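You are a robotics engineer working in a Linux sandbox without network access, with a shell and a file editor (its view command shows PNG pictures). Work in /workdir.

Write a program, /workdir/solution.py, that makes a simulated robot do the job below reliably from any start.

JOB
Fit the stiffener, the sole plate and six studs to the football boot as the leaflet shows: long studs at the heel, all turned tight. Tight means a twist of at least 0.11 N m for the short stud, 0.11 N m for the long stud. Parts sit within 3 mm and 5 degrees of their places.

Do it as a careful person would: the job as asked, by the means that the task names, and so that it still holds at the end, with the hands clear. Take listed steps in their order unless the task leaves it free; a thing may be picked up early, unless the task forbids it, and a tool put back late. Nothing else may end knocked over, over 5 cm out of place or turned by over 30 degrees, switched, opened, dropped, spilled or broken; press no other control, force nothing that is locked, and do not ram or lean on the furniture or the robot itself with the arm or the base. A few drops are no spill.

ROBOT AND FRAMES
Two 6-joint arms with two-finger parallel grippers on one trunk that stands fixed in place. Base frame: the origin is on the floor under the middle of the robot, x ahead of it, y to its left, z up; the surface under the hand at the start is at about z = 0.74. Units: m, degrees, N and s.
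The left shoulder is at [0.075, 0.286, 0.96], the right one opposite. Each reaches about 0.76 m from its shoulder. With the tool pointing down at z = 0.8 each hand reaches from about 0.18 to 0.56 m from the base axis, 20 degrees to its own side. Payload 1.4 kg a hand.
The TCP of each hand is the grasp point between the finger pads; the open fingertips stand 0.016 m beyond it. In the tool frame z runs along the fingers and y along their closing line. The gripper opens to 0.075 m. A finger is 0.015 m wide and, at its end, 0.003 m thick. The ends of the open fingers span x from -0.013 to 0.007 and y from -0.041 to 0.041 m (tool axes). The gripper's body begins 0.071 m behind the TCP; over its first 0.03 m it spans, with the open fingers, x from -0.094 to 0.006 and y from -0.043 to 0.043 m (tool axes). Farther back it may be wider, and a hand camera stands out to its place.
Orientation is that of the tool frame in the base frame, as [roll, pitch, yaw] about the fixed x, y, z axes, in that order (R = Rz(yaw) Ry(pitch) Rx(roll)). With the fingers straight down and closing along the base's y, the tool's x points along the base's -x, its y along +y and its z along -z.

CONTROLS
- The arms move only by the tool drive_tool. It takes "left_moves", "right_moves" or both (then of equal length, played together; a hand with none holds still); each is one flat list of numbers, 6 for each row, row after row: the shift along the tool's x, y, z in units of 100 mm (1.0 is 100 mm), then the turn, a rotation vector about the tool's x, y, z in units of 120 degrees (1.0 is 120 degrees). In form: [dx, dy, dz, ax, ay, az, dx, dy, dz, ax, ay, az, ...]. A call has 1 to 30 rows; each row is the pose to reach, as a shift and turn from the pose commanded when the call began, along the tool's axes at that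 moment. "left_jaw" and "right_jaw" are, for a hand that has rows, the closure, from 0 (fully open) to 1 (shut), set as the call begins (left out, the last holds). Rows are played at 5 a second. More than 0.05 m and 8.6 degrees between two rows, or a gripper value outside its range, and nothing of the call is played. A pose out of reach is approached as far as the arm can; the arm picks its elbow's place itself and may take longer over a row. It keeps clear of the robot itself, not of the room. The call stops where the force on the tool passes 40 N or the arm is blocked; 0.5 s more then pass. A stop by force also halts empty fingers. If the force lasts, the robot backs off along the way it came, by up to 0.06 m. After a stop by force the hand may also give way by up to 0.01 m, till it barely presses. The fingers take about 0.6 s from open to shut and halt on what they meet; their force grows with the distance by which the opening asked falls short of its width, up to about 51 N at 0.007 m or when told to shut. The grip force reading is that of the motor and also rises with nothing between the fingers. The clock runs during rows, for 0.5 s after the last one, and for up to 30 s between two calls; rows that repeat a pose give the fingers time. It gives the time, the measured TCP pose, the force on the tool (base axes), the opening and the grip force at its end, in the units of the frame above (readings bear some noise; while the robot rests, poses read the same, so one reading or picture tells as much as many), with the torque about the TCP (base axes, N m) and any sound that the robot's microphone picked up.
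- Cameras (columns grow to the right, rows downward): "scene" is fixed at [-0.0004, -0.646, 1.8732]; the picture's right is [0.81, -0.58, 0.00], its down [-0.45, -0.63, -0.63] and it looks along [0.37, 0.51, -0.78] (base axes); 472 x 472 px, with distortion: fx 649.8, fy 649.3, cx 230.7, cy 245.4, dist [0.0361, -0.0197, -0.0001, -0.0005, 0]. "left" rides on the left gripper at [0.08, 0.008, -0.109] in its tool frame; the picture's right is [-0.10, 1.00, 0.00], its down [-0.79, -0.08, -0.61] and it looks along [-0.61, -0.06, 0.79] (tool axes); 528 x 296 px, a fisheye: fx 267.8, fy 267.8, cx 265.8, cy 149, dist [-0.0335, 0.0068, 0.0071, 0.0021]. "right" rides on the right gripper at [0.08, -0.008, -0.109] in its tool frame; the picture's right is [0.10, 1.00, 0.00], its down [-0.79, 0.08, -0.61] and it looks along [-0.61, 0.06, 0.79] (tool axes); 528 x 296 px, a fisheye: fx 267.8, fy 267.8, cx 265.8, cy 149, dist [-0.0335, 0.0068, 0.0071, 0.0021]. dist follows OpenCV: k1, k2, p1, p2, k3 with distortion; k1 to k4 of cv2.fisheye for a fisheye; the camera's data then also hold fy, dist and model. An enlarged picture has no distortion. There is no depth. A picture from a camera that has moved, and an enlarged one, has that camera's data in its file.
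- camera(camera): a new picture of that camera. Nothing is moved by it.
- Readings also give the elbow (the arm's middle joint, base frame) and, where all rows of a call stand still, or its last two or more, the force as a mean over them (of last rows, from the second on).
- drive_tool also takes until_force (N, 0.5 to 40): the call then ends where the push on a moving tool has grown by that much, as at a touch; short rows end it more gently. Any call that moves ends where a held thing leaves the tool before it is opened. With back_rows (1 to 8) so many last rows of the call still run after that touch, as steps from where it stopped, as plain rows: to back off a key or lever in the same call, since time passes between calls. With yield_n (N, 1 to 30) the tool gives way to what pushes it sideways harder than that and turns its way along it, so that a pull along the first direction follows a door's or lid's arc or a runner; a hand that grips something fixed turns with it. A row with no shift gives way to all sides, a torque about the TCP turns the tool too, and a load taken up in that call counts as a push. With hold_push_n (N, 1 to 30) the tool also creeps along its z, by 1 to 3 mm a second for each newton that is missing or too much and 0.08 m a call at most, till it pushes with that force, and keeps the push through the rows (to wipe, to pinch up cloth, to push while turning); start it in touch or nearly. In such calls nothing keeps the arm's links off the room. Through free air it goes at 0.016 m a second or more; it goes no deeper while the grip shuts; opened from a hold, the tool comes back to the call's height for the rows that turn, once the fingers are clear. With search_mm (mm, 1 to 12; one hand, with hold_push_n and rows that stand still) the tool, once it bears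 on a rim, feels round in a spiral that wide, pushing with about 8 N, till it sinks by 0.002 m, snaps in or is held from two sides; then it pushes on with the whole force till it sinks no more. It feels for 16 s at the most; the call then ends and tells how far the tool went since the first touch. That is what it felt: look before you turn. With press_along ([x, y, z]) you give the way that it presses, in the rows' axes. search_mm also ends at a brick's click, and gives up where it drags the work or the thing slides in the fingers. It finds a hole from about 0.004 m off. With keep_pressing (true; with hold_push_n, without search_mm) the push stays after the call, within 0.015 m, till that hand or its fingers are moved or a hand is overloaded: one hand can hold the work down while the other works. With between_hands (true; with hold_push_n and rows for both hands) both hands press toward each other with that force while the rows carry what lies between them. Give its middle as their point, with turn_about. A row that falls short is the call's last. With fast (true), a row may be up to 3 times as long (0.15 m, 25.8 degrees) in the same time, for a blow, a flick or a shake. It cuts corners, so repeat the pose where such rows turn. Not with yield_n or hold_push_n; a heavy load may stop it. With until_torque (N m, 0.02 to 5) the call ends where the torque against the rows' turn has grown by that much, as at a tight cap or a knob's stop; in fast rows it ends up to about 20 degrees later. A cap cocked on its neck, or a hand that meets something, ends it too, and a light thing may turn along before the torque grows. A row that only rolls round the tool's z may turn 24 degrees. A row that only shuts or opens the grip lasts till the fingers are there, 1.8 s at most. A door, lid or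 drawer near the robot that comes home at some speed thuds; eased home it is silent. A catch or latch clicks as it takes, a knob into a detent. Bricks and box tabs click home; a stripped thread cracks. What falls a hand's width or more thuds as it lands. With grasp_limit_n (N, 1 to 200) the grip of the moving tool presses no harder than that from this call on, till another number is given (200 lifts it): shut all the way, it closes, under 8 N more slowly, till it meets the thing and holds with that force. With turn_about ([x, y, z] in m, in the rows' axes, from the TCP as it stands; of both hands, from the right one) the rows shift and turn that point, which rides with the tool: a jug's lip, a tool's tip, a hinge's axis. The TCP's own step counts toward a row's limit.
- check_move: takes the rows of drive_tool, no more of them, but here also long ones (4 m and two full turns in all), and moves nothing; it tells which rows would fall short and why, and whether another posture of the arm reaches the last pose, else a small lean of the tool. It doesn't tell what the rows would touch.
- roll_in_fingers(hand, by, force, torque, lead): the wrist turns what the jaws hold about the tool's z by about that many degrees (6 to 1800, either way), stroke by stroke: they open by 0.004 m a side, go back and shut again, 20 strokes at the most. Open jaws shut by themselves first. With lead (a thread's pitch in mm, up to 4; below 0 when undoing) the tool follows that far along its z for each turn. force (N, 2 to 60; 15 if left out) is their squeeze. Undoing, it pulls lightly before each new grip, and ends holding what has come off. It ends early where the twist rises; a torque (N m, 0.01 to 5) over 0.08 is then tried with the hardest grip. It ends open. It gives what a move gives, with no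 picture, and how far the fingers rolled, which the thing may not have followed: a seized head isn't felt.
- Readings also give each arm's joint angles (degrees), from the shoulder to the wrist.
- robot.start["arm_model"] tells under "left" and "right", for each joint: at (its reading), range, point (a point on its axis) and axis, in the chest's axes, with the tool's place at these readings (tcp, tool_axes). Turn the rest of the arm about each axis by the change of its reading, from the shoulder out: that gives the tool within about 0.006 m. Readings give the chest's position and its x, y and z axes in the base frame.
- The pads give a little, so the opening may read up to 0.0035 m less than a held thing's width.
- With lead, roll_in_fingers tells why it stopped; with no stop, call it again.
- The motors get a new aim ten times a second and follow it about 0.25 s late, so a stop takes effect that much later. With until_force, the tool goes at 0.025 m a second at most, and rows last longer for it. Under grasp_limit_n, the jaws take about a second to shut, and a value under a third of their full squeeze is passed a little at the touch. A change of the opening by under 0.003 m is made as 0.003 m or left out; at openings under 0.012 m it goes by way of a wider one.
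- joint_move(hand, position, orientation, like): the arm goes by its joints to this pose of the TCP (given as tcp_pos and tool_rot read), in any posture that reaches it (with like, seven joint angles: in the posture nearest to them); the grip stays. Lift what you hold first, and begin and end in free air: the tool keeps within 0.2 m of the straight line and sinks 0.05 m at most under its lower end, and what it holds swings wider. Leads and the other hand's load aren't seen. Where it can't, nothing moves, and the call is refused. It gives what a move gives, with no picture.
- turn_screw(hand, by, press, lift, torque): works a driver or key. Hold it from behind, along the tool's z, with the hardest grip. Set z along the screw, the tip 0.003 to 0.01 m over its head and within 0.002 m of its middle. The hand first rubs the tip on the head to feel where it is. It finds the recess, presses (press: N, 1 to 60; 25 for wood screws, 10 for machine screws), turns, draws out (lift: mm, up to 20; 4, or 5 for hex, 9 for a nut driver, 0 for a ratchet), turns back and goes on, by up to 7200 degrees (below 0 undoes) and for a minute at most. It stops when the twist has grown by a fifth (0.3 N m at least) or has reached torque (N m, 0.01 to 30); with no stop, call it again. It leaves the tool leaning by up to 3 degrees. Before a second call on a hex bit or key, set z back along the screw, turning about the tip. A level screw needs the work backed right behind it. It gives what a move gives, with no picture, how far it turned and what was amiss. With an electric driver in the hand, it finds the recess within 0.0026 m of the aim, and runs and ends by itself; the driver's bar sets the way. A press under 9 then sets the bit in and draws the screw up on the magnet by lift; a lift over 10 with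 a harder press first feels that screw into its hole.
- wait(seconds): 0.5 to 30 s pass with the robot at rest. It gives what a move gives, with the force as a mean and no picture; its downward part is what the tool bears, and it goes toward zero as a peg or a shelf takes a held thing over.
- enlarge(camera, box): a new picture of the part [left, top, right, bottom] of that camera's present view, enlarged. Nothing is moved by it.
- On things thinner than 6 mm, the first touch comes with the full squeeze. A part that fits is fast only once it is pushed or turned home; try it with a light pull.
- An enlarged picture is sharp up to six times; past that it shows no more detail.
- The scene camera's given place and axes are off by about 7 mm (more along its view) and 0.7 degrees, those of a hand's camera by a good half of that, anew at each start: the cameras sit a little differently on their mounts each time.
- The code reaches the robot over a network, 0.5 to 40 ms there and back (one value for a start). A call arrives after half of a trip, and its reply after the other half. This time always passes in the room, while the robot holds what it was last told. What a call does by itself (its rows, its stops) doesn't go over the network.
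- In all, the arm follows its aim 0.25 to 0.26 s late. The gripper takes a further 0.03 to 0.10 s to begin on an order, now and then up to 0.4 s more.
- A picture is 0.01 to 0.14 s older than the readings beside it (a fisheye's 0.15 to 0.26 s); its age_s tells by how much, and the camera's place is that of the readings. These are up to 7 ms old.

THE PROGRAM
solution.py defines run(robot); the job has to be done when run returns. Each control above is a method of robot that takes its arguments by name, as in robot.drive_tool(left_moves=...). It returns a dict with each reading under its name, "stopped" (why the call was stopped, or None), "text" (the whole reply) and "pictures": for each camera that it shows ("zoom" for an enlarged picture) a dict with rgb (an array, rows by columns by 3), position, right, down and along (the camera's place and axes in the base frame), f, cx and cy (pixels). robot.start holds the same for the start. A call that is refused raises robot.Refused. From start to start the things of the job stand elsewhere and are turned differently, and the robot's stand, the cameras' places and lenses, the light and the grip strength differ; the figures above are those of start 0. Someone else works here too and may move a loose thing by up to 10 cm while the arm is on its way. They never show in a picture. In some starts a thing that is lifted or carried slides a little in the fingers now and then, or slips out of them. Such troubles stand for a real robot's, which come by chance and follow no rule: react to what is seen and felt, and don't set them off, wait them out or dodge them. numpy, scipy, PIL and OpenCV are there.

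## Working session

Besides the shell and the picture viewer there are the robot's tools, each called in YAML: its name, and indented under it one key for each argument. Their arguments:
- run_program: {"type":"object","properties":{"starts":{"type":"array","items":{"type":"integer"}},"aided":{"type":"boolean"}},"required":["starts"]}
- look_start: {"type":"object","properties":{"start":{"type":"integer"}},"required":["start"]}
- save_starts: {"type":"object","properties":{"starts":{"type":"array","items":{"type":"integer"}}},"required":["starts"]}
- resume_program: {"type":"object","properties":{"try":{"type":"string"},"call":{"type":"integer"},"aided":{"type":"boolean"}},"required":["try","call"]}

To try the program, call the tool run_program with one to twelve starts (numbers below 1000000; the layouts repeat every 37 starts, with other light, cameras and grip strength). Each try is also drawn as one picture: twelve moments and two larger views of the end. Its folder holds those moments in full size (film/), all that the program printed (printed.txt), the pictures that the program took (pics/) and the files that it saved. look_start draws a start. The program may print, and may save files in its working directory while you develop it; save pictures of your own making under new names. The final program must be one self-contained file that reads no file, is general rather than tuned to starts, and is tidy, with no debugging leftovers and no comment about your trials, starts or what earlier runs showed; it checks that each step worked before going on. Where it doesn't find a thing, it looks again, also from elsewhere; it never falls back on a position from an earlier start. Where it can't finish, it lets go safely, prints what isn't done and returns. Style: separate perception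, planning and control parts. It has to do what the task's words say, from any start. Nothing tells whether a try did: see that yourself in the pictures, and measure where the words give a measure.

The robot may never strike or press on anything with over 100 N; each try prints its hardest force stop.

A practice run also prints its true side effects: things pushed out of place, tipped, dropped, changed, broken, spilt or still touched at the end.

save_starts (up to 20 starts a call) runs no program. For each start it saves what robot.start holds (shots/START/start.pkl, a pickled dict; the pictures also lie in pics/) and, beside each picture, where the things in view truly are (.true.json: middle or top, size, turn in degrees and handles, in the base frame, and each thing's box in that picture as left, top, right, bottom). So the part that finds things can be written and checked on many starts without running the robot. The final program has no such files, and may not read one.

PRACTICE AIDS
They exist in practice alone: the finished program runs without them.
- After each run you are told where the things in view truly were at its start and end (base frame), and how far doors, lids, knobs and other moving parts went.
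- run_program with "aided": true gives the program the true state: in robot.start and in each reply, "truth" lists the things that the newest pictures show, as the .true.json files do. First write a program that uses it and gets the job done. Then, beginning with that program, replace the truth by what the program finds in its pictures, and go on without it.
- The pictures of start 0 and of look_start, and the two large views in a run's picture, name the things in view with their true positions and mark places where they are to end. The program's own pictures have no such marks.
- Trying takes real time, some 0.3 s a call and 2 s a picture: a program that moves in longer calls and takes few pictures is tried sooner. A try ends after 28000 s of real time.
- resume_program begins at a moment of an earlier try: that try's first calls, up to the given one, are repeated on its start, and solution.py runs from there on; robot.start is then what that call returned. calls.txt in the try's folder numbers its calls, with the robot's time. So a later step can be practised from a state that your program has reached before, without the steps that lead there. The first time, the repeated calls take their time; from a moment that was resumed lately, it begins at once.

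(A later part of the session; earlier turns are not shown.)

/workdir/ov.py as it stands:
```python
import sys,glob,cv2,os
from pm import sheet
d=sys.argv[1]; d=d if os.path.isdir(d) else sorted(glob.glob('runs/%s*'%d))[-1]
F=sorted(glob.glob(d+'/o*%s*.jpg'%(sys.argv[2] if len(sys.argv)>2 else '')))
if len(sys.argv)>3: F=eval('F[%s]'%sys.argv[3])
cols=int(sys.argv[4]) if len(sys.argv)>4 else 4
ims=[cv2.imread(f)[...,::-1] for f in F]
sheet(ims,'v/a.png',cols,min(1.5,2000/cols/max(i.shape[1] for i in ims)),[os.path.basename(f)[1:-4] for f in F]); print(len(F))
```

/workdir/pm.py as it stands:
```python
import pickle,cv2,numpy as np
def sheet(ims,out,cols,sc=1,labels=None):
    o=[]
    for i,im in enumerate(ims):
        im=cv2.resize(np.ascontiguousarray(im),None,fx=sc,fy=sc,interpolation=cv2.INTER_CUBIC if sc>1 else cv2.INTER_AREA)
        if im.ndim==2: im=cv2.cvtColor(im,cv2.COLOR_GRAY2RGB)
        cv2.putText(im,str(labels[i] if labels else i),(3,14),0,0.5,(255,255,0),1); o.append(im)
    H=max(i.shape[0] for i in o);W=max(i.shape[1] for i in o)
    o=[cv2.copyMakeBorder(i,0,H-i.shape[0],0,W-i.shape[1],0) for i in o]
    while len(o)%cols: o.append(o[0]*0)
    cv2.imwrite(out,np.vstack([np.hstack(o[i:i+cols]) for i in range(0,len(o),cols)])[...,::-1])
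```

run_program:
  starts: [1]
  aided: true

```text
start 1: the program ran to its end; ended at 234 s after 230 calls; force stops 0; side effects: none; picture: runs/019_start1/film.png
truly, at the start (base frame, m): stiffener middle [0.495, 0.224, 0.746], turned -111.0 degrees; sole plate middle [0.362, 0.278, 0.746], turned -75.0 degrees; short stud middle [0.51, -0.268, 0.763], turned -97.0 degrees; short stud middle [0.499, -0.367, 0.763], turned -97.0 degrees; short stud middle [0.56, -0.274, 0.763], turned -97.0 degrees; short stud middle [0.554, -0.323, 0.763], turned -97.0 degrees; long stud middle [0.505, -0.317, 0.765], turned -97.0 degrees; long stud middle [0.548, -0.373, 0.765], turned -97.0 degrees
truly, at the end (base frame, m): stiffener middle [0.531, 0.031, 0.869], turned -90.0 degrees; sole plate middle [0.531, 0.0, 0.871], turned -90.0 degrees; short stud middle [0.51, -0.268, 0.763], turned -97.0 degrees; short stud middle [0.499, -0.367, 0.763], turned -97.0 degrees; short stud middle [0.56, -0.274, 0.763], turned -97.0 degrees; short stud middle [0.554, -0.323, 0.763], turned -97.0 degrees; long stud middle [0.505, -0.317, 0.765], turned -97.0 degrees; long stud middle [0.548, -0.373, 0.765], turned -97.0 degrees; leaflet middle [0.81, -0.075, 0.873], turned -101.0 degrees; stud block middle [0.529, -0.32, 0.749], turned -97.0 degrees
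146 lay ['(1.1 0.3 6.9 | 0.6 -0.5 -0.7)', '(-0.2 1.1 6.6 | 1.1 0.2 0.1)'] (0.7 1.1 6.4 | 0.7 -0.0 0.0)
  151  148   o070 r stiffener [542.49  39.61 859.67] yaw -88.9 tilt 1.3 0.98 96
  151  148 lowered (0.3 0.2 0.5 | -1.2 0.4 0.7)
  152  150   o071 r stiffener [542.34  39.58 859.77] yaw -88.8 tilt 1.5 0.98 97
  152  150 pressed (0.4 0.0 0.6 | -1.4 0.4 0.8)
  157  154   o072 r stiffener [543.29  39.9  858.9 ] yaw -88.8 tilt 1.7 0.98 114
  157  154 let go (0.1 1.0 -0.3 | -1.6 0.5 0.8)
  157  154 [([0.53, 0.032, 0.869], -90.0, 0)]
CHECKPOINT stiff 154
  162  158   o074 l spot sole plate [359.97 280.82 739.65] yaw -74.7 tilt 0.3 0.99 300
  165  161   o076 l sole plate [357.98 279.95 739.71] yaw -74.6 tilt 0.5 0.91 277
  169  165   o078 l sole plate [357.98 280.43 739.35] yaw -74.6 tilt 0.6 0.92 206
  171  166 gap 0.0391
  173  169   o080 l sole plate [354.67 280.02 778.54] yaw -74.5 tilt 1.0 0.86 228
  177  173   o082 r boot [543.15   7.23 861.68] yaw -89.7 tilt 0.4 1.00 216
  183  176   o084 l sole plate [530.35   1.93 897.94] yaw -89.7 tilt 3.0 0.84 214
  192  184   o086 r sole plate [544.15   5.94 876.42] yaw -89.3 tilt 2.4 1.00 228
  192  184 lay ['(1.3 0.9 14.7 | 2.8 -0.2 0.4)'] (1.3 0.9 14.7 | 2.8 -0.2 0.4)
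  199  191   o088 r sole plate [543.24   4.15 875.5 ] yaw -89.7 tilt 1.2 1.00 228
  199  191 lay ['(3.1 -0.0 13.8 | 1.1 -0.9 -0.0)'] (3.1 -0.0 13.8 | 1.1 -0.9 -0.0)
  206  198   o090 r sole plate [545.18   7.03 874.87] yaw -89.8 tilt 1.1 1.00 233
  206  198 lay ['(0.2 1.9 13.2 | 1.2 -0.6 -0.1)'] (0.2 1.9 13.2 | 1.2 -0.6 -0.1)
  212  205   o092 r sole plate [544.96   3.85 876.42] yaw -89.8 tilt 1.5 1.00 230
  212  205 lay ['(3.4 1.7 14.7 | 1.5 -0.9 -0.1)'] (3.4 1.7 14.7 | 1.5 -0.9 -0.1)
  219  212   o094 r sole plate [545.46   7.81 875.44] yaw -89.5 tilt 1.1 1.00 231
  219  212 lay ['(-0.5 2.2 13.8 | 1.1 -0.7 0.2)'] (-0.5 2.2 13.8 | 1.1 -0.7 0.2)
  226  219   o096 r sole plate [545.06   6.25 875.68] yaw -89.6 tilt 1.2 1.00 231
  226  219 lay ['(1.0 1.8 14.0 | 1.2 -0.8 0.1)'] (1.0 1.8 14.0 | 1.2 -0.8 0.1)
  228  222   o098 r sole plate [543.28   7.26 864.06] yaw -89.6 tilt 0.3 1.00 226
  228  222 lowered (-0.0 0.1 2.4 | 0.1 0.0 0.1)
  230  225   o100 r sole plate [543.3    7.36 863.81] yaw -89.7 tilt 0.3 1.00 216
  230  225 pressed (-0.1 0.1 2.1 | 0.1 -0.0 0.0)
  234  230   o102 r sole plate [543.19   7.35 863.81] yaw -89.7 tilt 0.4 1.00 290
  234  230 let go (-0.1 0.0 2.1 | 0.0 0.0 0.0)
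  234  230 [([0.531, 0.0, 0.871], -90.0, 0)]
CHECKPOINT plate 230
```

```bash
cd /workdir; head -75 runs/019_start1/printed.txt | cut -c1-250; python ov.py 019 "" "68:72" 4 >/dev/null; python - <<'E'
import glob,cv2,os
from pm import sheet
F=sorted(glob.glob('runs/019_start1/o*.jpg'))
F=[F[i-1] for i in (56,57,69,70,72,77,78,83,95,96,101,102)]
sheet([cv2.imread(f)[...,::-1] for f in F],'v/a.png',4,.9,[os.path.basename(f)[1:-4] for f in F])
E
```

```text
    4    4 fingers 1.0
    8    8   o002 l spot boot [528.04   5.08 862.08] yaw -86.6 tilt 0.4 0.71 268
   10   11   o004 l calibrate [527.87   2.3  863.43] yaw -86.4 tilt 0.6 0.72 257
   13   14   o006 l calibrate [530.75   1.07 863.77] yaw -86.9 tilt 1.3 0.69 201
   17   17   o008 l calibrate [524.14   4.31 863.92] yaw -89.1 tilt 0.6 0.76 296
   19   20   o010 l calibrate [526.52   3.03 864.  ] yaw -89.9 tilt 0.1 0.80 287
   22   23   o012 l calibrate [526.79   2.83 861.7 ] yaw -89.6 tilt 0.0 0.75 201
   25   26   o014 l calibrate [525.82   2.96 861.82] yaw -89.7 tilt 0.1 0.81 303
   27   29   o016 l calibrate [529.51   4.45 862.55] yaw -89.2 tilt 0.1 0.70 221
   30   32   o018 l calibrate [529.74   1.43 861.69] yaw -89.3 tilt 0.3 0.75 209
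   32   35   o020 l calibrate [529.8    1.33 862.05] yaw -89.7 tilt 0.2 0.79 274
   35   38   o022 l calibrate [529.6    1.52 862.48] yaw -89.5 tilt 0.2 0.84 252
   35   38 calibration [ 0.46  0.31  0.01  0.16 -0.94  3.35  0.1   0.03  0.01  0.29  0.56  0.5   0.12  0.01  0.01  0.04  0.05  0.12  0.15  2.24  6.22  0.16  0.14  0.07  0.8   1.26 -0.59 -3.03] misfit 0.968 {1: array([0.32, 1.01, 0.7 , 0.78, 0.69, 0.7
   41   42 fingers 1.0
   44   46   o024 r spot boot [529.19 -17.34 848.11] yaw -89.1 tilt 3.6 0.67 240
   47   49   o026 r calibrate [529.52 -12.45 850.67] yaw -89.4 tilt 3.7 0.70 230
   50   52   o028 r calibrate [531.15   0.33 863.64] yaw -89.5 tilt 1.7 0.95 400
   54   55   o030 r calibrate [537.71   5.68 860.63] yaw -87.8 tilt 0.4 0.75 207
   56   58   o032 r calibrate [541.03   4.47 863.05] yaw -88.9 tilt 0.3 0.82 211
   59   61   o034 r calibrate [542.54   7.67 862.15] yaw -89.5 tilt 0.5 0.86 343
   62   64   o036 r calibrate [542.67   7.02 860.69] yaw -89.5 tilt 0.3 0.93 344
   64   67   o038 r calibrate [542.81   6.96 861.85] yaw -89.6 tilt 0.2 0.82 266
   66   70   o040 r calibrate [542.52   8.01 861.37] yaw -89.7 tilt 0.2 0.91 326
   69   73   o042 r calibrate [542.64   8.55 861.67] yaw -89.5 tilt 0.2 0.85 251
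   71   76   o044 r calibrate [542.63   8.16 861.6 ] yaw -89.6 tilt 0.0 0.88 308
   71   76 calibration [ -0.4    0.89  -1.36  -2.26   2.59   1.29   0.09   0.02   0.02   0.21   0.27   0.49   0.12   0.01   0.01   0.02   0.15   0.04   1.11  -2.86   0.7    0.62  -0.22  -0.27 -20.23  13.03  -2.02  -0.17] misfit 0.8887 {1: array([0.14
CHECKPOINT cal 77
   85   86   o045 l spot stiffener [490.24 227.29 733.54] yaw 68.8 tilt 0.7 0.95 111
   91   88   o046 l stiffener [491.95 224.79 736.39] yaw 69.6 tilt 0.4 1.00 122
   98   94   o047 l stiffener [491.   222.99 736.38] yaw 69.3 tilt 0.8 1.00 126
  102   98   o048 l stiffener [491.31 224.95 736.17] yaw 69.5 tilt 0.9 1.00 125
  105  101   o049 l stiffener [490.96 224.51 736.15] yaw 69.4 tilt 1.0 1.00 126
  107  102 gap 0.0111
  109  104   o050 l stiffener [489.3  223.88 771.69] yaw 80.3 tilt 0.5 1.00 99
  115  108   o052 r boot [542.52   7.96 861.2 ] yaw -89.6 tilt 0.1 0.89 251
  121  110   o053 l stiffener [533.56  33.63 893.16] yaw -89.6 tilt 3.3 1.00 98
  129  117   o054 r stiffener [541.72  38.92 863.87] yaw -90.2 tilt 0.6 0.99 97
  129  119   o056 l boot [529.07   0.48 861.93] yaw -89.6 tilt 0.6 0.89 210
  129  120   o057 l stiffener [529.4   33.32 864.11] yaw -89.4 tilt 0.4 1.00 97
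  129  120 lay ['(1.0 -0.6 4.7 | 0.0 -0.5 -0.6)', '(-0.8 0.6 4.5 | 0.7 0.4 0.1)'] (0.6 0.5 4.1 | 0.3 0.0 0.1)
  136  126   o058 r stiffener [541.88  39.43 867.53] yaw -90.3 tilt 0.7 0.94 92
  136  128   o060 l boot [528.98  -0.13 861.96] yaw -89.8 tilt 0.6 0.92 236
  136  129   o061 l stiffener [529.74  32.61 867.28] yaw -89.7 tilt 0.8 1.00 97
  136  129 lay ['(0.5 -0.4 8.4 | 0.4 -0.5 -0.6)', '(-0.7 0.9 7.6 | 0.9 0.3 0.1)'] (-0.0 0.9 7.5 | 0.7 0.0 0.1)
  143  135   o062 r stiffener [542.19  38.13 866.07] yaw -90.4 tilt 0.9 0.94 92
  143  137   o064 l boot [529.52   0.39 861.88] yaw -89.7 tilt 0.5 0.91 233
  143  138   o065 l stiffener [530.09  31.73 866.2 ] yaw -89.7 tilt 0.9 1.00 97
  143  138 lay ['(1.8 -0.1 6.9 | 0.6 -0.5 -0.8)', '(0.7 0.7 6.6 | 1.0 0.2 -0.0)'] (1.5 0.7 6.4 | 0.8 -0.0 -0.1)
  149  143   o066 r stiffener [542.62  38.91 866.06] yaw -90.3 tilt 0.8 0.94 92
  149  145   o068 l boot [529.57   0.43 861.76] yaw -89.7 tilt 0.5 0.89 222
  149  146   o069 l stiffener [530.56  32.67 866.09] yaw -89.6 tilt 1.0 1.00 97
  149  146 lay ['(1.1 0.3 6.9 | 0.6 -0.5 -0.7)', '(-0.2 1.1 6.6 | 1.1 0.2 0.1)'] (0.7 1.1 6.4 | 0.7 -0.0 0.0)
  151  148   o070 r stiffener [542.49  39.61 859.67] yaw -88.9 tilt 1.3 0.98 96
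  151  148 lowered (0.3 0.2 0.5 | -1.2 0.4 0.7)
  152  150   o071 r stiffener [542.34  39.58 859.77] yaw -88.8 tilt 1.5 0.98 97
  152  150 pressed (0.4 0.0 0.6 | -1.4 0.4 0.8)
  157  154   o072 r stiffener [543.29  39.9  858.9 ] yaw -88.8 tilt 1.7 0.98 114
  157  154 let go (0.1 1.0 -0.3 | -1.6 0.5 0.8)
  157  154 [([0.53, 0.032, 0.869], -90.0, 0)]
CHECKPOINT stiff 154
  162  158   o074 l spot sole plate [359.97 280.82 739.65] yaw -74.7 tilt 0.3 0.99 300
  165  161   o076 l sole plate [357.98 279.95 739.71] yaw -74.6 tilt 0.5 0.91 277
  169  165   o078 l sole plate [357.98 280.43 739.35] yaw -74.6 tilt 0.6 0.92 206
  171  166 gap 0.0391
  173  169   o080 l sole plate [354.67 280.02 778.54] yaw -74.5 tilt 1.0 0.86 228
  177  173   o082 r boot [543.15   7.23 861.68] yaw -89.7 tilt 0.4 1.00 216
  183  176   o084 l sole plate [530.35   1.93 897.94] yaw -89.7 tilt 3.0 0.84 214
  192  184   o086 r sole plate [544.15   5.94 876.42] yaw -89.3 tilt 2.4 1.00 228
  192  184 lay ['(1.3 0.9 14.7 | 2.8 -0.2 0.4)'] (1.3 0.9 14.7 | 2.8 -0.2 0.4)
  199  191   o088 r sole plate [543.24   4.15 875.5 ] yaw -89.7 tilt 1.2 1.00 228
  199  191 lay ['(3.1 -0.0 13.8 | 1.1 -0.9 -0.0)'] (3.1 -0.0 13.8 | 1.1 -0.9 -0.0)
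  206  198   o090 r sole plate [545.18   7.03 874.87] yaw -89.8 tilt 1.1 1.00 233
  206  198 lay ['(0.2 1.9 13.2 | 1.2 -0.6 -0.1)'] (0.2 1.9 13.2 | 1.2 -0.6 -0.1)
  212  205   o092 r sole plate [544.96   3.85 876.42] yaw -89.8 tilt 1.5 1.00 230
  212  205 lay ['(3.4 1.7 14.7 | 1.5 -0.9 -0.1)'] (3.4 1.7 14.7 | 1.5 -0.9 -0.1)
```

View /workdir/v/a.png

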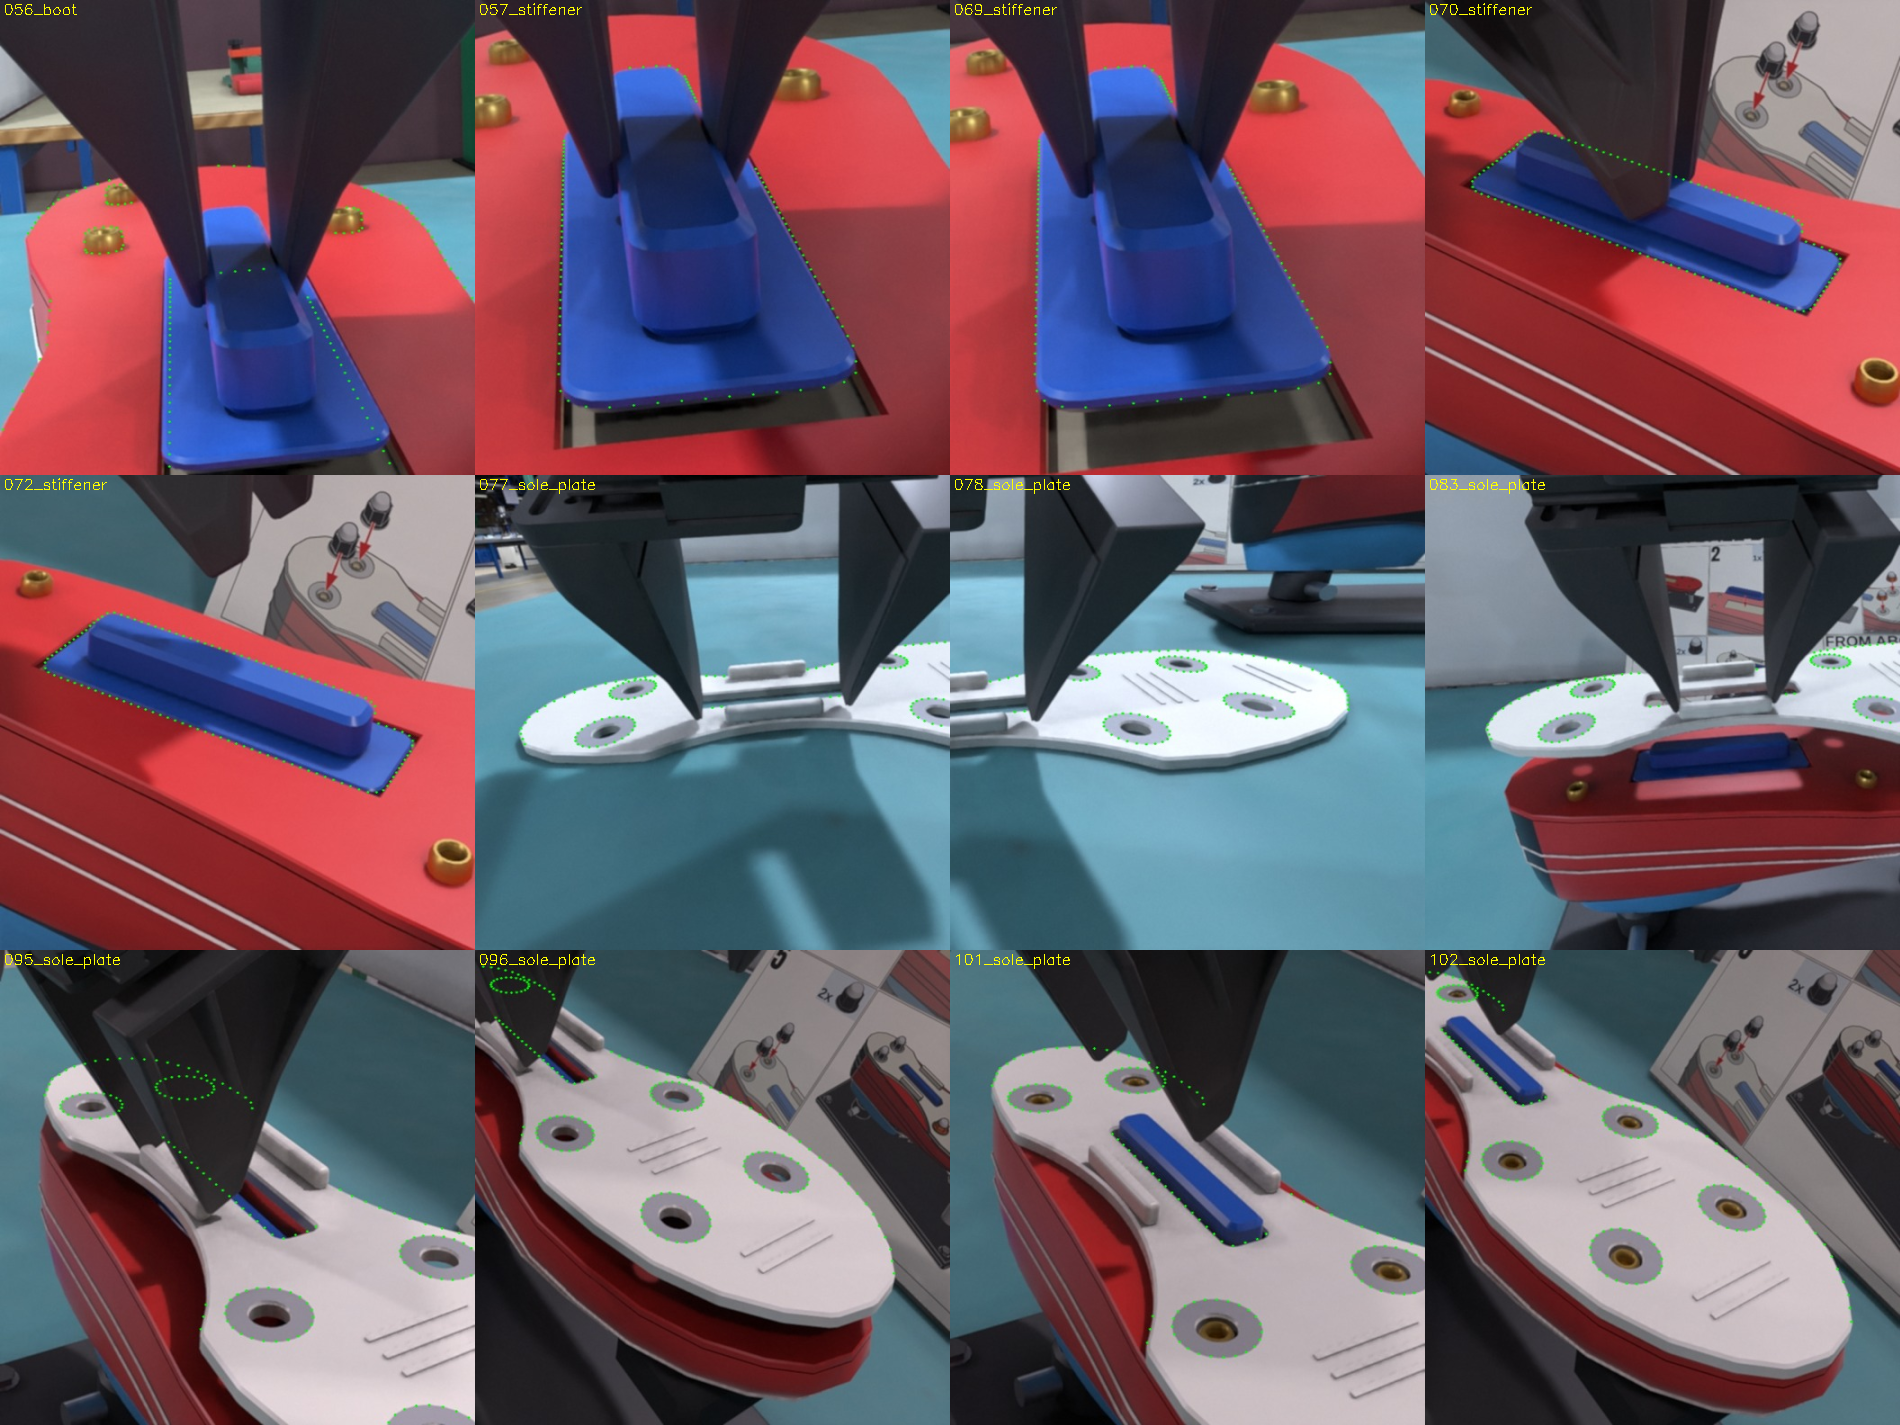

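```bash
cd /workdir && ls && wc -l src/* && cat build.sh && cat dbg.py && cat exp6.py
```

```text
an1.pkl
an1.py
an10.py
an11.py
an12.py
an13.py
an14.py
an15.py
an16.py
an2.py
an3.pkl
an3.py
an4.py
an5.py
an6.py
an7.py
an8.py
an9.py
base0.py
base1.py
boot_mean.npy
build.sh
common.py
dbg.py
devlib.py
exp1.py
exp2.py
exp3.py
exp4.py
exp5.py
exp6.py
exp_b.py
exp_f.py
geo1.py
geofit.py
kin0.py
layouts.pkl
lib.py
models.py
mont.py
ov.py
pics
plate_mean.npy
plot.py
pm.py
rect.py
runs
shots
solution.py
src
start0
v
vis.py
  147 src/a_geometry.py
   75 src/b_shapes.py
  380 src/c_perception.py
  292 src/d_planning.py
  249 src/e_control.py
  218 src/f_job.py
 1361 total
#!/bin/bash
# usage: [CK=runs/.../ck_x.pkl] build.sh [extra files]  -> solution.py
cat src/[a-z]_*.py "$@" > solution.py
if [ -n "$CK" ]; then echo "STATE = '$(base64 -w0 $CK)'" >> solution.py; fi
python -c "import ast;ast.parse(open('solution.py').read())"

import pickle, time, os, base64, io
np.set_printoptions(precision=2, suppress=True, linewidth=220)
_N = [0]
STATE = None
ROBOT = [None]
def show(arm, views, tag, *things):
    """things: (model, base pose)"""
    back = inverse(arm.camera)
    for view in views:
        im = view.rgb.astype(np.uint8).copy()
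        for model, frame in things:
            for edge in visible_edges(model, back @ frame, arm.blockers()):
                for p in view.project(back @ frame, edge)[1]:
                    cv2.circle(im, tuple(int(round(v * 16)) for v in p), 12, (0, 255, 0), -1, cv2.LINE_AA, 4)
        _N[0] += 1
        cv2.imwrite('o%03d_%s.jpg' % (_N[0], tag), im[::-1, ::-1, ::-1], [cv2.IMWRITE_JPEG_QUALITY, 92])
def fmt(T):
    return '%s yaw %.1f tilt %.1f' % (T[:3, 3] * 1e3, yaw_of(T), tilt_of(T))
class Counted:
    def __init__(self, robot):
        self.r, self.n, self.start, self.Refused, self.truth = robot, 0, robot.start, robot.Refused, {}
        ROBOT[0] = self; self.t = 0
    def __getattr__(self, name):
        f = getattr(self.r, name)
        def call(**k):
            r = f(**k); self.n += 1; self.t = r.get('t', self.t)
            if r.get('truth'): self.truth = r['truth']
            return r
        return call
class _P(pickle.Pickler):
    def persistent_id(self, o):
        if isinstance(o, Counted): return 'robot'
        if isinstance(o, type) and o.__name__ in globals() and globals()[o.__name__] is o and o.__module__ == __name__: return 'c:' + o.__name__
        if isinstance(o, np.ndarray) and o.size > 50000: return 'big'
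def checkpoint(name, robot, state):
    b = io.BytesIO(); _P(b).dump((state, robot.n))
    open('ck_%s.pkl' % name, 'wb').write(b.getvalue()); print('CHECKPOINT', name, robot.n)
def restore(robot):
    class U(pickle.Unpickler):
        def persistent_load(self, p):
            return robot if p == 'robot' else None if p == 'big' else globals()[p[2:]]
    state, robot.n = U(io.BytesIO(base64.b64decode(STATE))).load()
    return state
_play = Arm.play
def _logged(self, aims, gap=None, **options):
    q, aim = self.q.copy(), self.aim.copy()
    try:
        _play(self, aims, gap, **options)
    finally:
        with open('moves.pkl', 'ab') as f:
            pickle.dump(dict(side=self.side, q0=q, aim0=aim, aims=np.array(aims), q=self.q.copy(), gap=self.gap, t=self.reply['t'], force=self.reply[self.side + '_force'], moment=self.reply[self.side + '_moment'], joints=self.joints, options=options), f)
Arm.play = _logged
def truth(robot, word):
    t = robot.truth; t = t.get('things', t) if isinstance(t, dict) else t
    return [x for x in t if word in x['name']]
def log(*a):
    print('%5.0f %4d' % (ROBOT[0].t, ROBOT[0].n), *[round(x, 4) if isinstance(x, float) else x for x in a])
def note(arm, views, tag, model, s):
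    show(arm, views, tag.replace(' ', '_'), (model, s.pose))
    log('  o%03d' % _N[0], arm.side[0], tag, fmt(s.pose), '%.2f' % s.support, s.count)
def offset(a, b):
    t = to_twist(inverse(a) @ b)
    return '(%.1f %.1f %.1f | %.1f %.1f %.1f)' % (*(t[:3] * 1e3), *np.degrees(t[3:]))
def tr(word):
    return [(x['centre'], x['yaw'], x['tilt']) for x in truth(ROBOT[0], word)]

def run(robot):
    robot = Counted(robot); job = Job(robot)
    job.park(job.right)
    job.calibrate(job.left); job.calibrate(job.right)
    checkpoint('cal', robot, job)
    job.fit_stiffener(); log(tr('stiff'))
    checkpoint('stiff', robot, job)
    job.fit_plate(); log(tr('plate'))
    checkpoint('plate', robot, job)
```

```bash
cd /workdir && cat src/a_geometry.py src/b_shapes.py
```

```text
"""Fits the stiffener, the sole plate and six studs to a football boot.

Parts: geometry, the shapes of the things, perception, planning, control, the job.
Lengths are in metres and angles in degrees unless a name says otherwise.
"""
from collections import namedtuple
from itertools import product

import cv2
import numpy as np
from scipy.ndimage import gaussian_filter1d
from scipy.optimize import least_squares
from scipy.spatial import ConvexHull
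from scipy.spatial.transform import Rotation

# ====================================================================== geometry

MM = 1e-3
UP = np.array([0.0, 0.0, 1.0])


def rot_x(angle):
    c, s = np.cos(np.radians(angle)), np.sin(np.radians(angle))
    return np.array([[1, 0, 0], [0, c, -s], [0, s, c]])


def rot_y(angle):
    c, s = np.cos(np.radians(angle)), np.sin(np.radians(angle))
    return np.array([[c, 0, s], [0, 1, 0], [-s, 0, c]])


def rot_z(angle):
    c, s = np.cos(np.radians(angle)), np.sin(np.radians(angle))
    return np.array([[c, -s, 0], [s, c, 0], [0, 0, 1]])


def pose(rotation=np.eye(3), position=(0, 0, 0)):
    result = np.eye(4)
    result[:3, :3], result[:3, 3] = rotation, position
    return result


def shift(x=0.0, y=0.0, z=0.0):
    return pose(position=(x, y, z))


def level(position, yaw):
    return pose(rot_z(yaw), position)


def inverse(frame):
    return pose(frame[:3, :3].T, -frame[:3, :3].T @ frame[:3, 3])


def carry(frame, points):
    return np.asarray(points) @ frame[:3, :3].T + frame[:3, 3]


def from_twist(twist):
    """A pose from a shift and a rotation vector in radians."""
    return pose(cv2.Rodrigues(np.array(twist[3:], float))[0], twist[:3])


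def to_twist(frame):
    return np.r_[frame[:3, 3], Rotation.from_matrix(frame[:3, :3]).as_rotvec()]


def yaw_of(frame):
    return np.degrees(np.arctan2(frame[1, 0], frame[0, 0]))


def tilt_of(frame):
    return np.degrees(np.arccos(np.clip(frame[2, 2], -1, 1)))


def wrap(angle, period=360.0):
    return (angle + period / 2) % period - period / 2


def norm(vector):
    return float(np.linalg.norm(vector))


def ring(radius, z, count=24, centre=(0, 0), start=0.0):
    a = np.radians(start + np.arange(count) * 360 / count)
    return np.c_[centre[0] + radius * np.cos(a), centre[1] + radius * np.sin(a), np.full(count, z)]


def rounded_box(half_x, half_y, radius, z):
    a = np.radians([0, 30, 60, 90])
    corner = np.c_[half_x - radius + radius * np.cos(a), half_y - radius + radius * np.sin(a)]
    return at_height(np.vstack([corner, corner[::-1] * [-1, 1], -corner, corner[::-1] * [1, -1]]), z)


def at_height(points, z):
    return np.c_[np.asarray(points)[:, :2], np.full(len(points), z)]


def along_contour(corners, step):
    """Evenly spaced points and tangents on a closed polygon."""
    sides = np.roll(corners, -1, 0) - corners
    lengths = np.linalg.norm(sides, axis=1)
    ends = np.cumsum(lengths)
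    count = max(6, int(ends[-1] / step))
    way = (np.arange(count) + 0.5) * ends[-1] / count
    k = np.searchsorted(ends, way)
    tangents = sides[k] / lengths[k, None]
    return corners[k] + tangents * (way - ends[k] + lengths[k])[:, None], tangents


def faces_eye(points, tangents, eye):
    """Where the outer side of a counter-clockwise level contour is turned to the eye."""
    return tangents[:, 1] * (eye[0] - points[:, 0]) - tangents[:, 0] * (eye[1] - points[:, 1]) > 0


class Solid:
    """A convex body."""

    def __init__(self, corners, planes=None):
        self.corners = np.asarray(corners, float)
        self.planes = np.unique(ConvexHull(corners).equations.round(7), axis=0) if planes is None else planes

    def moved(self, frame):
        normals = self.planes[:, :3] @ frame[:3, :3].T
        return Solid(carry(frame, self.corners), np.c_[normals, self.planes[:, 3] - normals @ frame[:3, 3]])

    def meets_rays(self, eye, points, margin, reach=1.0):
        """Which lines of sight to the points, drawn out by the factor reach, pass through the body."""
        height = self.planes[:, :3] @ eye + self.planes[:, 3] - margin
        slope = (points - eye) @ self.planes[:, :3].T
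        crossing = -height / np.where(np.abs(slope) < 1e-12, 1e-12, slope)
        enter = np.where(slope < 0, crossing, 0).max(1, initial=0)
        return enter < np.where(slope >= 0, crossing, reach).min(1, initial=reach)

    def outline(self, eye, step, others=()):
        """Points and tangents of the silhouette, but for those in line with the other bodies."""
        ahead = self.corners.mean(0) - eye
        right = np.cross(ahead, [0.1, 0.2, 1.0])
        rays = self.corners - eye
        flat = np.c_[rays @ right, rays @ np.cross(right, ahead) / norm(ahead)] / (rays @ ahead)[:, None]
        order = cv2.convexHull((flat * 1e3).astype(np.float32), clockwise=False, returnPoints=False)[:, 0]
        points, tangents = along_contour(self.corners[order], step)
        free = np.ones(len(points), bool)
        for other in others:
            free &= ~other.meets_rays(eye, points, 0.3 * MM, reach=2.0)
        return points[free], tangents[free]

# ====================================================================== shapes
# Boot and plate: x from heel to toe, z = 0 on the boot's sole and under the plate.
# Stud: z = 0 under its flange, x through a corner of its hexagon.

TABLE_Z = 0.74
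SOLE_Z = TABLE_Z + 0.123
HOLES = np.array([[88, 27], [88, -20], [34, 28], [34, -28], [-100, -19], [-100, 19]]) * MM
HOLE_IS_HEEL = HOLES[:, 0] < 0
INSERT_TOP = 4.4 * MM
POCKET = np.array([-32, 0, -2]) * MM
PLATE_TOP = 3 * MM
BLOCK_TOP = 18 * MM
BLOCK_SEATS = np.array([[x, y] for x in (-50, 0, 50) for y in (-25, 25)]) * MM
THREAD_LENGTH = 5 * MM
STUD_FLATS = 14 * MM

_TOE = [(53, -48.5), (78, -44.5), (99, -38.6), (116, -29.3), (129.5, -17.2), (137.6, -5.5), (140.2, 7.7),
        (137.6, 21), (129.5, 31.2), (116, 41), (99, 47.6), (78, 50), (53, 50)]
_HEEL = [(-80, 35.8), (-98, 34.3), (-116, 30.8), (-129, 23.3), (-137.5, 12), (-140, 0), (-137.5, -12),
         (-129, -23.3), (-116, -30.8), (-98, -34.3), (-80, -35.8)]
_WAIST = [(31.5, 45.6), (19, 37.1), (6, 30.8), (-6, 26.7), (-19, 24.4), (-32, 23.6), (-45, 24.3), (-57, 26.5),
          (-69, 30.5)]
SOLE_OUTLINE = (np.array(_TOE + [(27, 44.6), (0, 36.6), (-27, 33.6), (-53, 35.2)] + _HEEL
                         + [(-53, -37.8), (-27, -40), (0, -43), (27, -47)]) * [0.9954, 0.977] - [0.2, 0]) * MM
PLATE_OUTLINE = np.array(_TOE + _WAIST + _HEEL + [(x, -y) for x, y in _WAIST[:0:-1]] + [(33, -47.2)]) * MM
BOOT_BOXES = np.array([[(0, 0, -60), (142, 52, 62)], [(0, 0, -117), (160, 75, 8)], [(-85, -60, -95), (20, 45, 25)],
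                       [(70, 290, 0), (190, 110, 150)]]) * MM


def stack(*layers):
    return Solid(np.vstack(layers) * MM)


INSERT = stack(ring(4.35, 0, 16), ring(4.35, 3.55, 16), ring(3.55, 4.36, 16))
PLATED_INSERT = stack(ring(4.35, 2.8, 16), ring(4.35, 3.55, 16), ring(3.55, 4.36, 16))
FLANGE = stack(rounded_box(45, 13, 4, 0.3), rounded_box(45, 13, 4, 1.4))
RIB = stack(rounded_box(36.9, 5.7, 3, 1.7), rounded_box(36.9, 5.7, 3, 10.7), rounded_box(35.4, 4.2, 1.5, 12.1))
LUGS = [stack(rounded_box(20, 2.5, 1, 3), rounded_box(20, 2.5, 1, 12)).moved(shift(-32 * MM, y * MM))
        for y in (-21.5, 21.5)]
BLOCK = stack(rounded_box(75, 50, 1, 0), rounded_box(75, 50, 1, 18))
STUD_FLANGE = stack(ring(9.49, 0.2), ring(9.49, 1.0))
STUD_THREAD = stack(ring(2.5, 0, 12), ring(2.5, -5, 12))
STUD_HEXAGON = {heel: stack(ring(8.05, 1.2, 6), ring(8.05, top, 6)) for heel, top in ((False, 8.85), (True, 12.9))}
STUD_TIP = {heel: stack(ring(6.7, foot), ring(4.9, foot + 5.5), ring(4.1, foot + 6.2))
            for heel, foot in ((False, 8.85), (True, 12.9))}

FINGER_CORNER = np.array([6, 0, 16]) * MM
FINGER = [stack([(6, 0, 16), (-5.5, 0, 16), (6, 3, 16), (-5.5, 3, 16)],
                [(6, 0, -11), (-30, 0, -11), (6, 7.8, -11), (-30, 7.8, -11)]),
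          stack([(6, 0, -11), (-30, 0, -11), (6, 7.8, -11), (-30, 7.8, -11)],
                [(6, 0, -75), (-94, 0, -75), (6, 24, -75), (-94, 24, -75)])]
PALM = stack([(x, y, z) for x in (-100, 8) for y in (-65, 65) for z in (-110, -68)])


def hand_balls(gap):
    """Balls (x, y, z, radius) in the tool frame that cover the hand and its camera."""
    half = gap / MM / 2
    fingers = [(x, side * (half + y), z, radius) for side in (-1, 1) for x, y, z, radius in (
        (2, 1.5, 12, 4), (-4, 4, -5, 9), (-22, 4, -8, 8), (-6, 9, -35, 12), (-42, 9, -35, 12), (-10, 14, -65, 16),
        (-76, 14, -65, 16))]
    palm = [(x, y, -88, 21) for x in (-80, -46, -12) for y in (-45, 0, 45)]
    rest = [(80, 0, -109, 16), (55, 0, -110, 10), (30, 0, -110, 10), (-44, 0, -130, 42), (-44, 0, -170, 42)]
    return np.array(fingers + palm + rest) * MM


def stud_solids(heel):
    return [STUD_FLANGE, STUD_HEXAGON[heel], STUD_TIP[heel]]


def gripper_solids(gap):
    """The fingers and the palm in the tool frame."""
    mirrors = [pose(np.diag([1.0, side, 1.0]), (0, side * gap / 2, 0)) for side in (-1, 1)]
    return [part.moved(mirror) for part in FINGER for mirror in mirrors] + [PALM]
```

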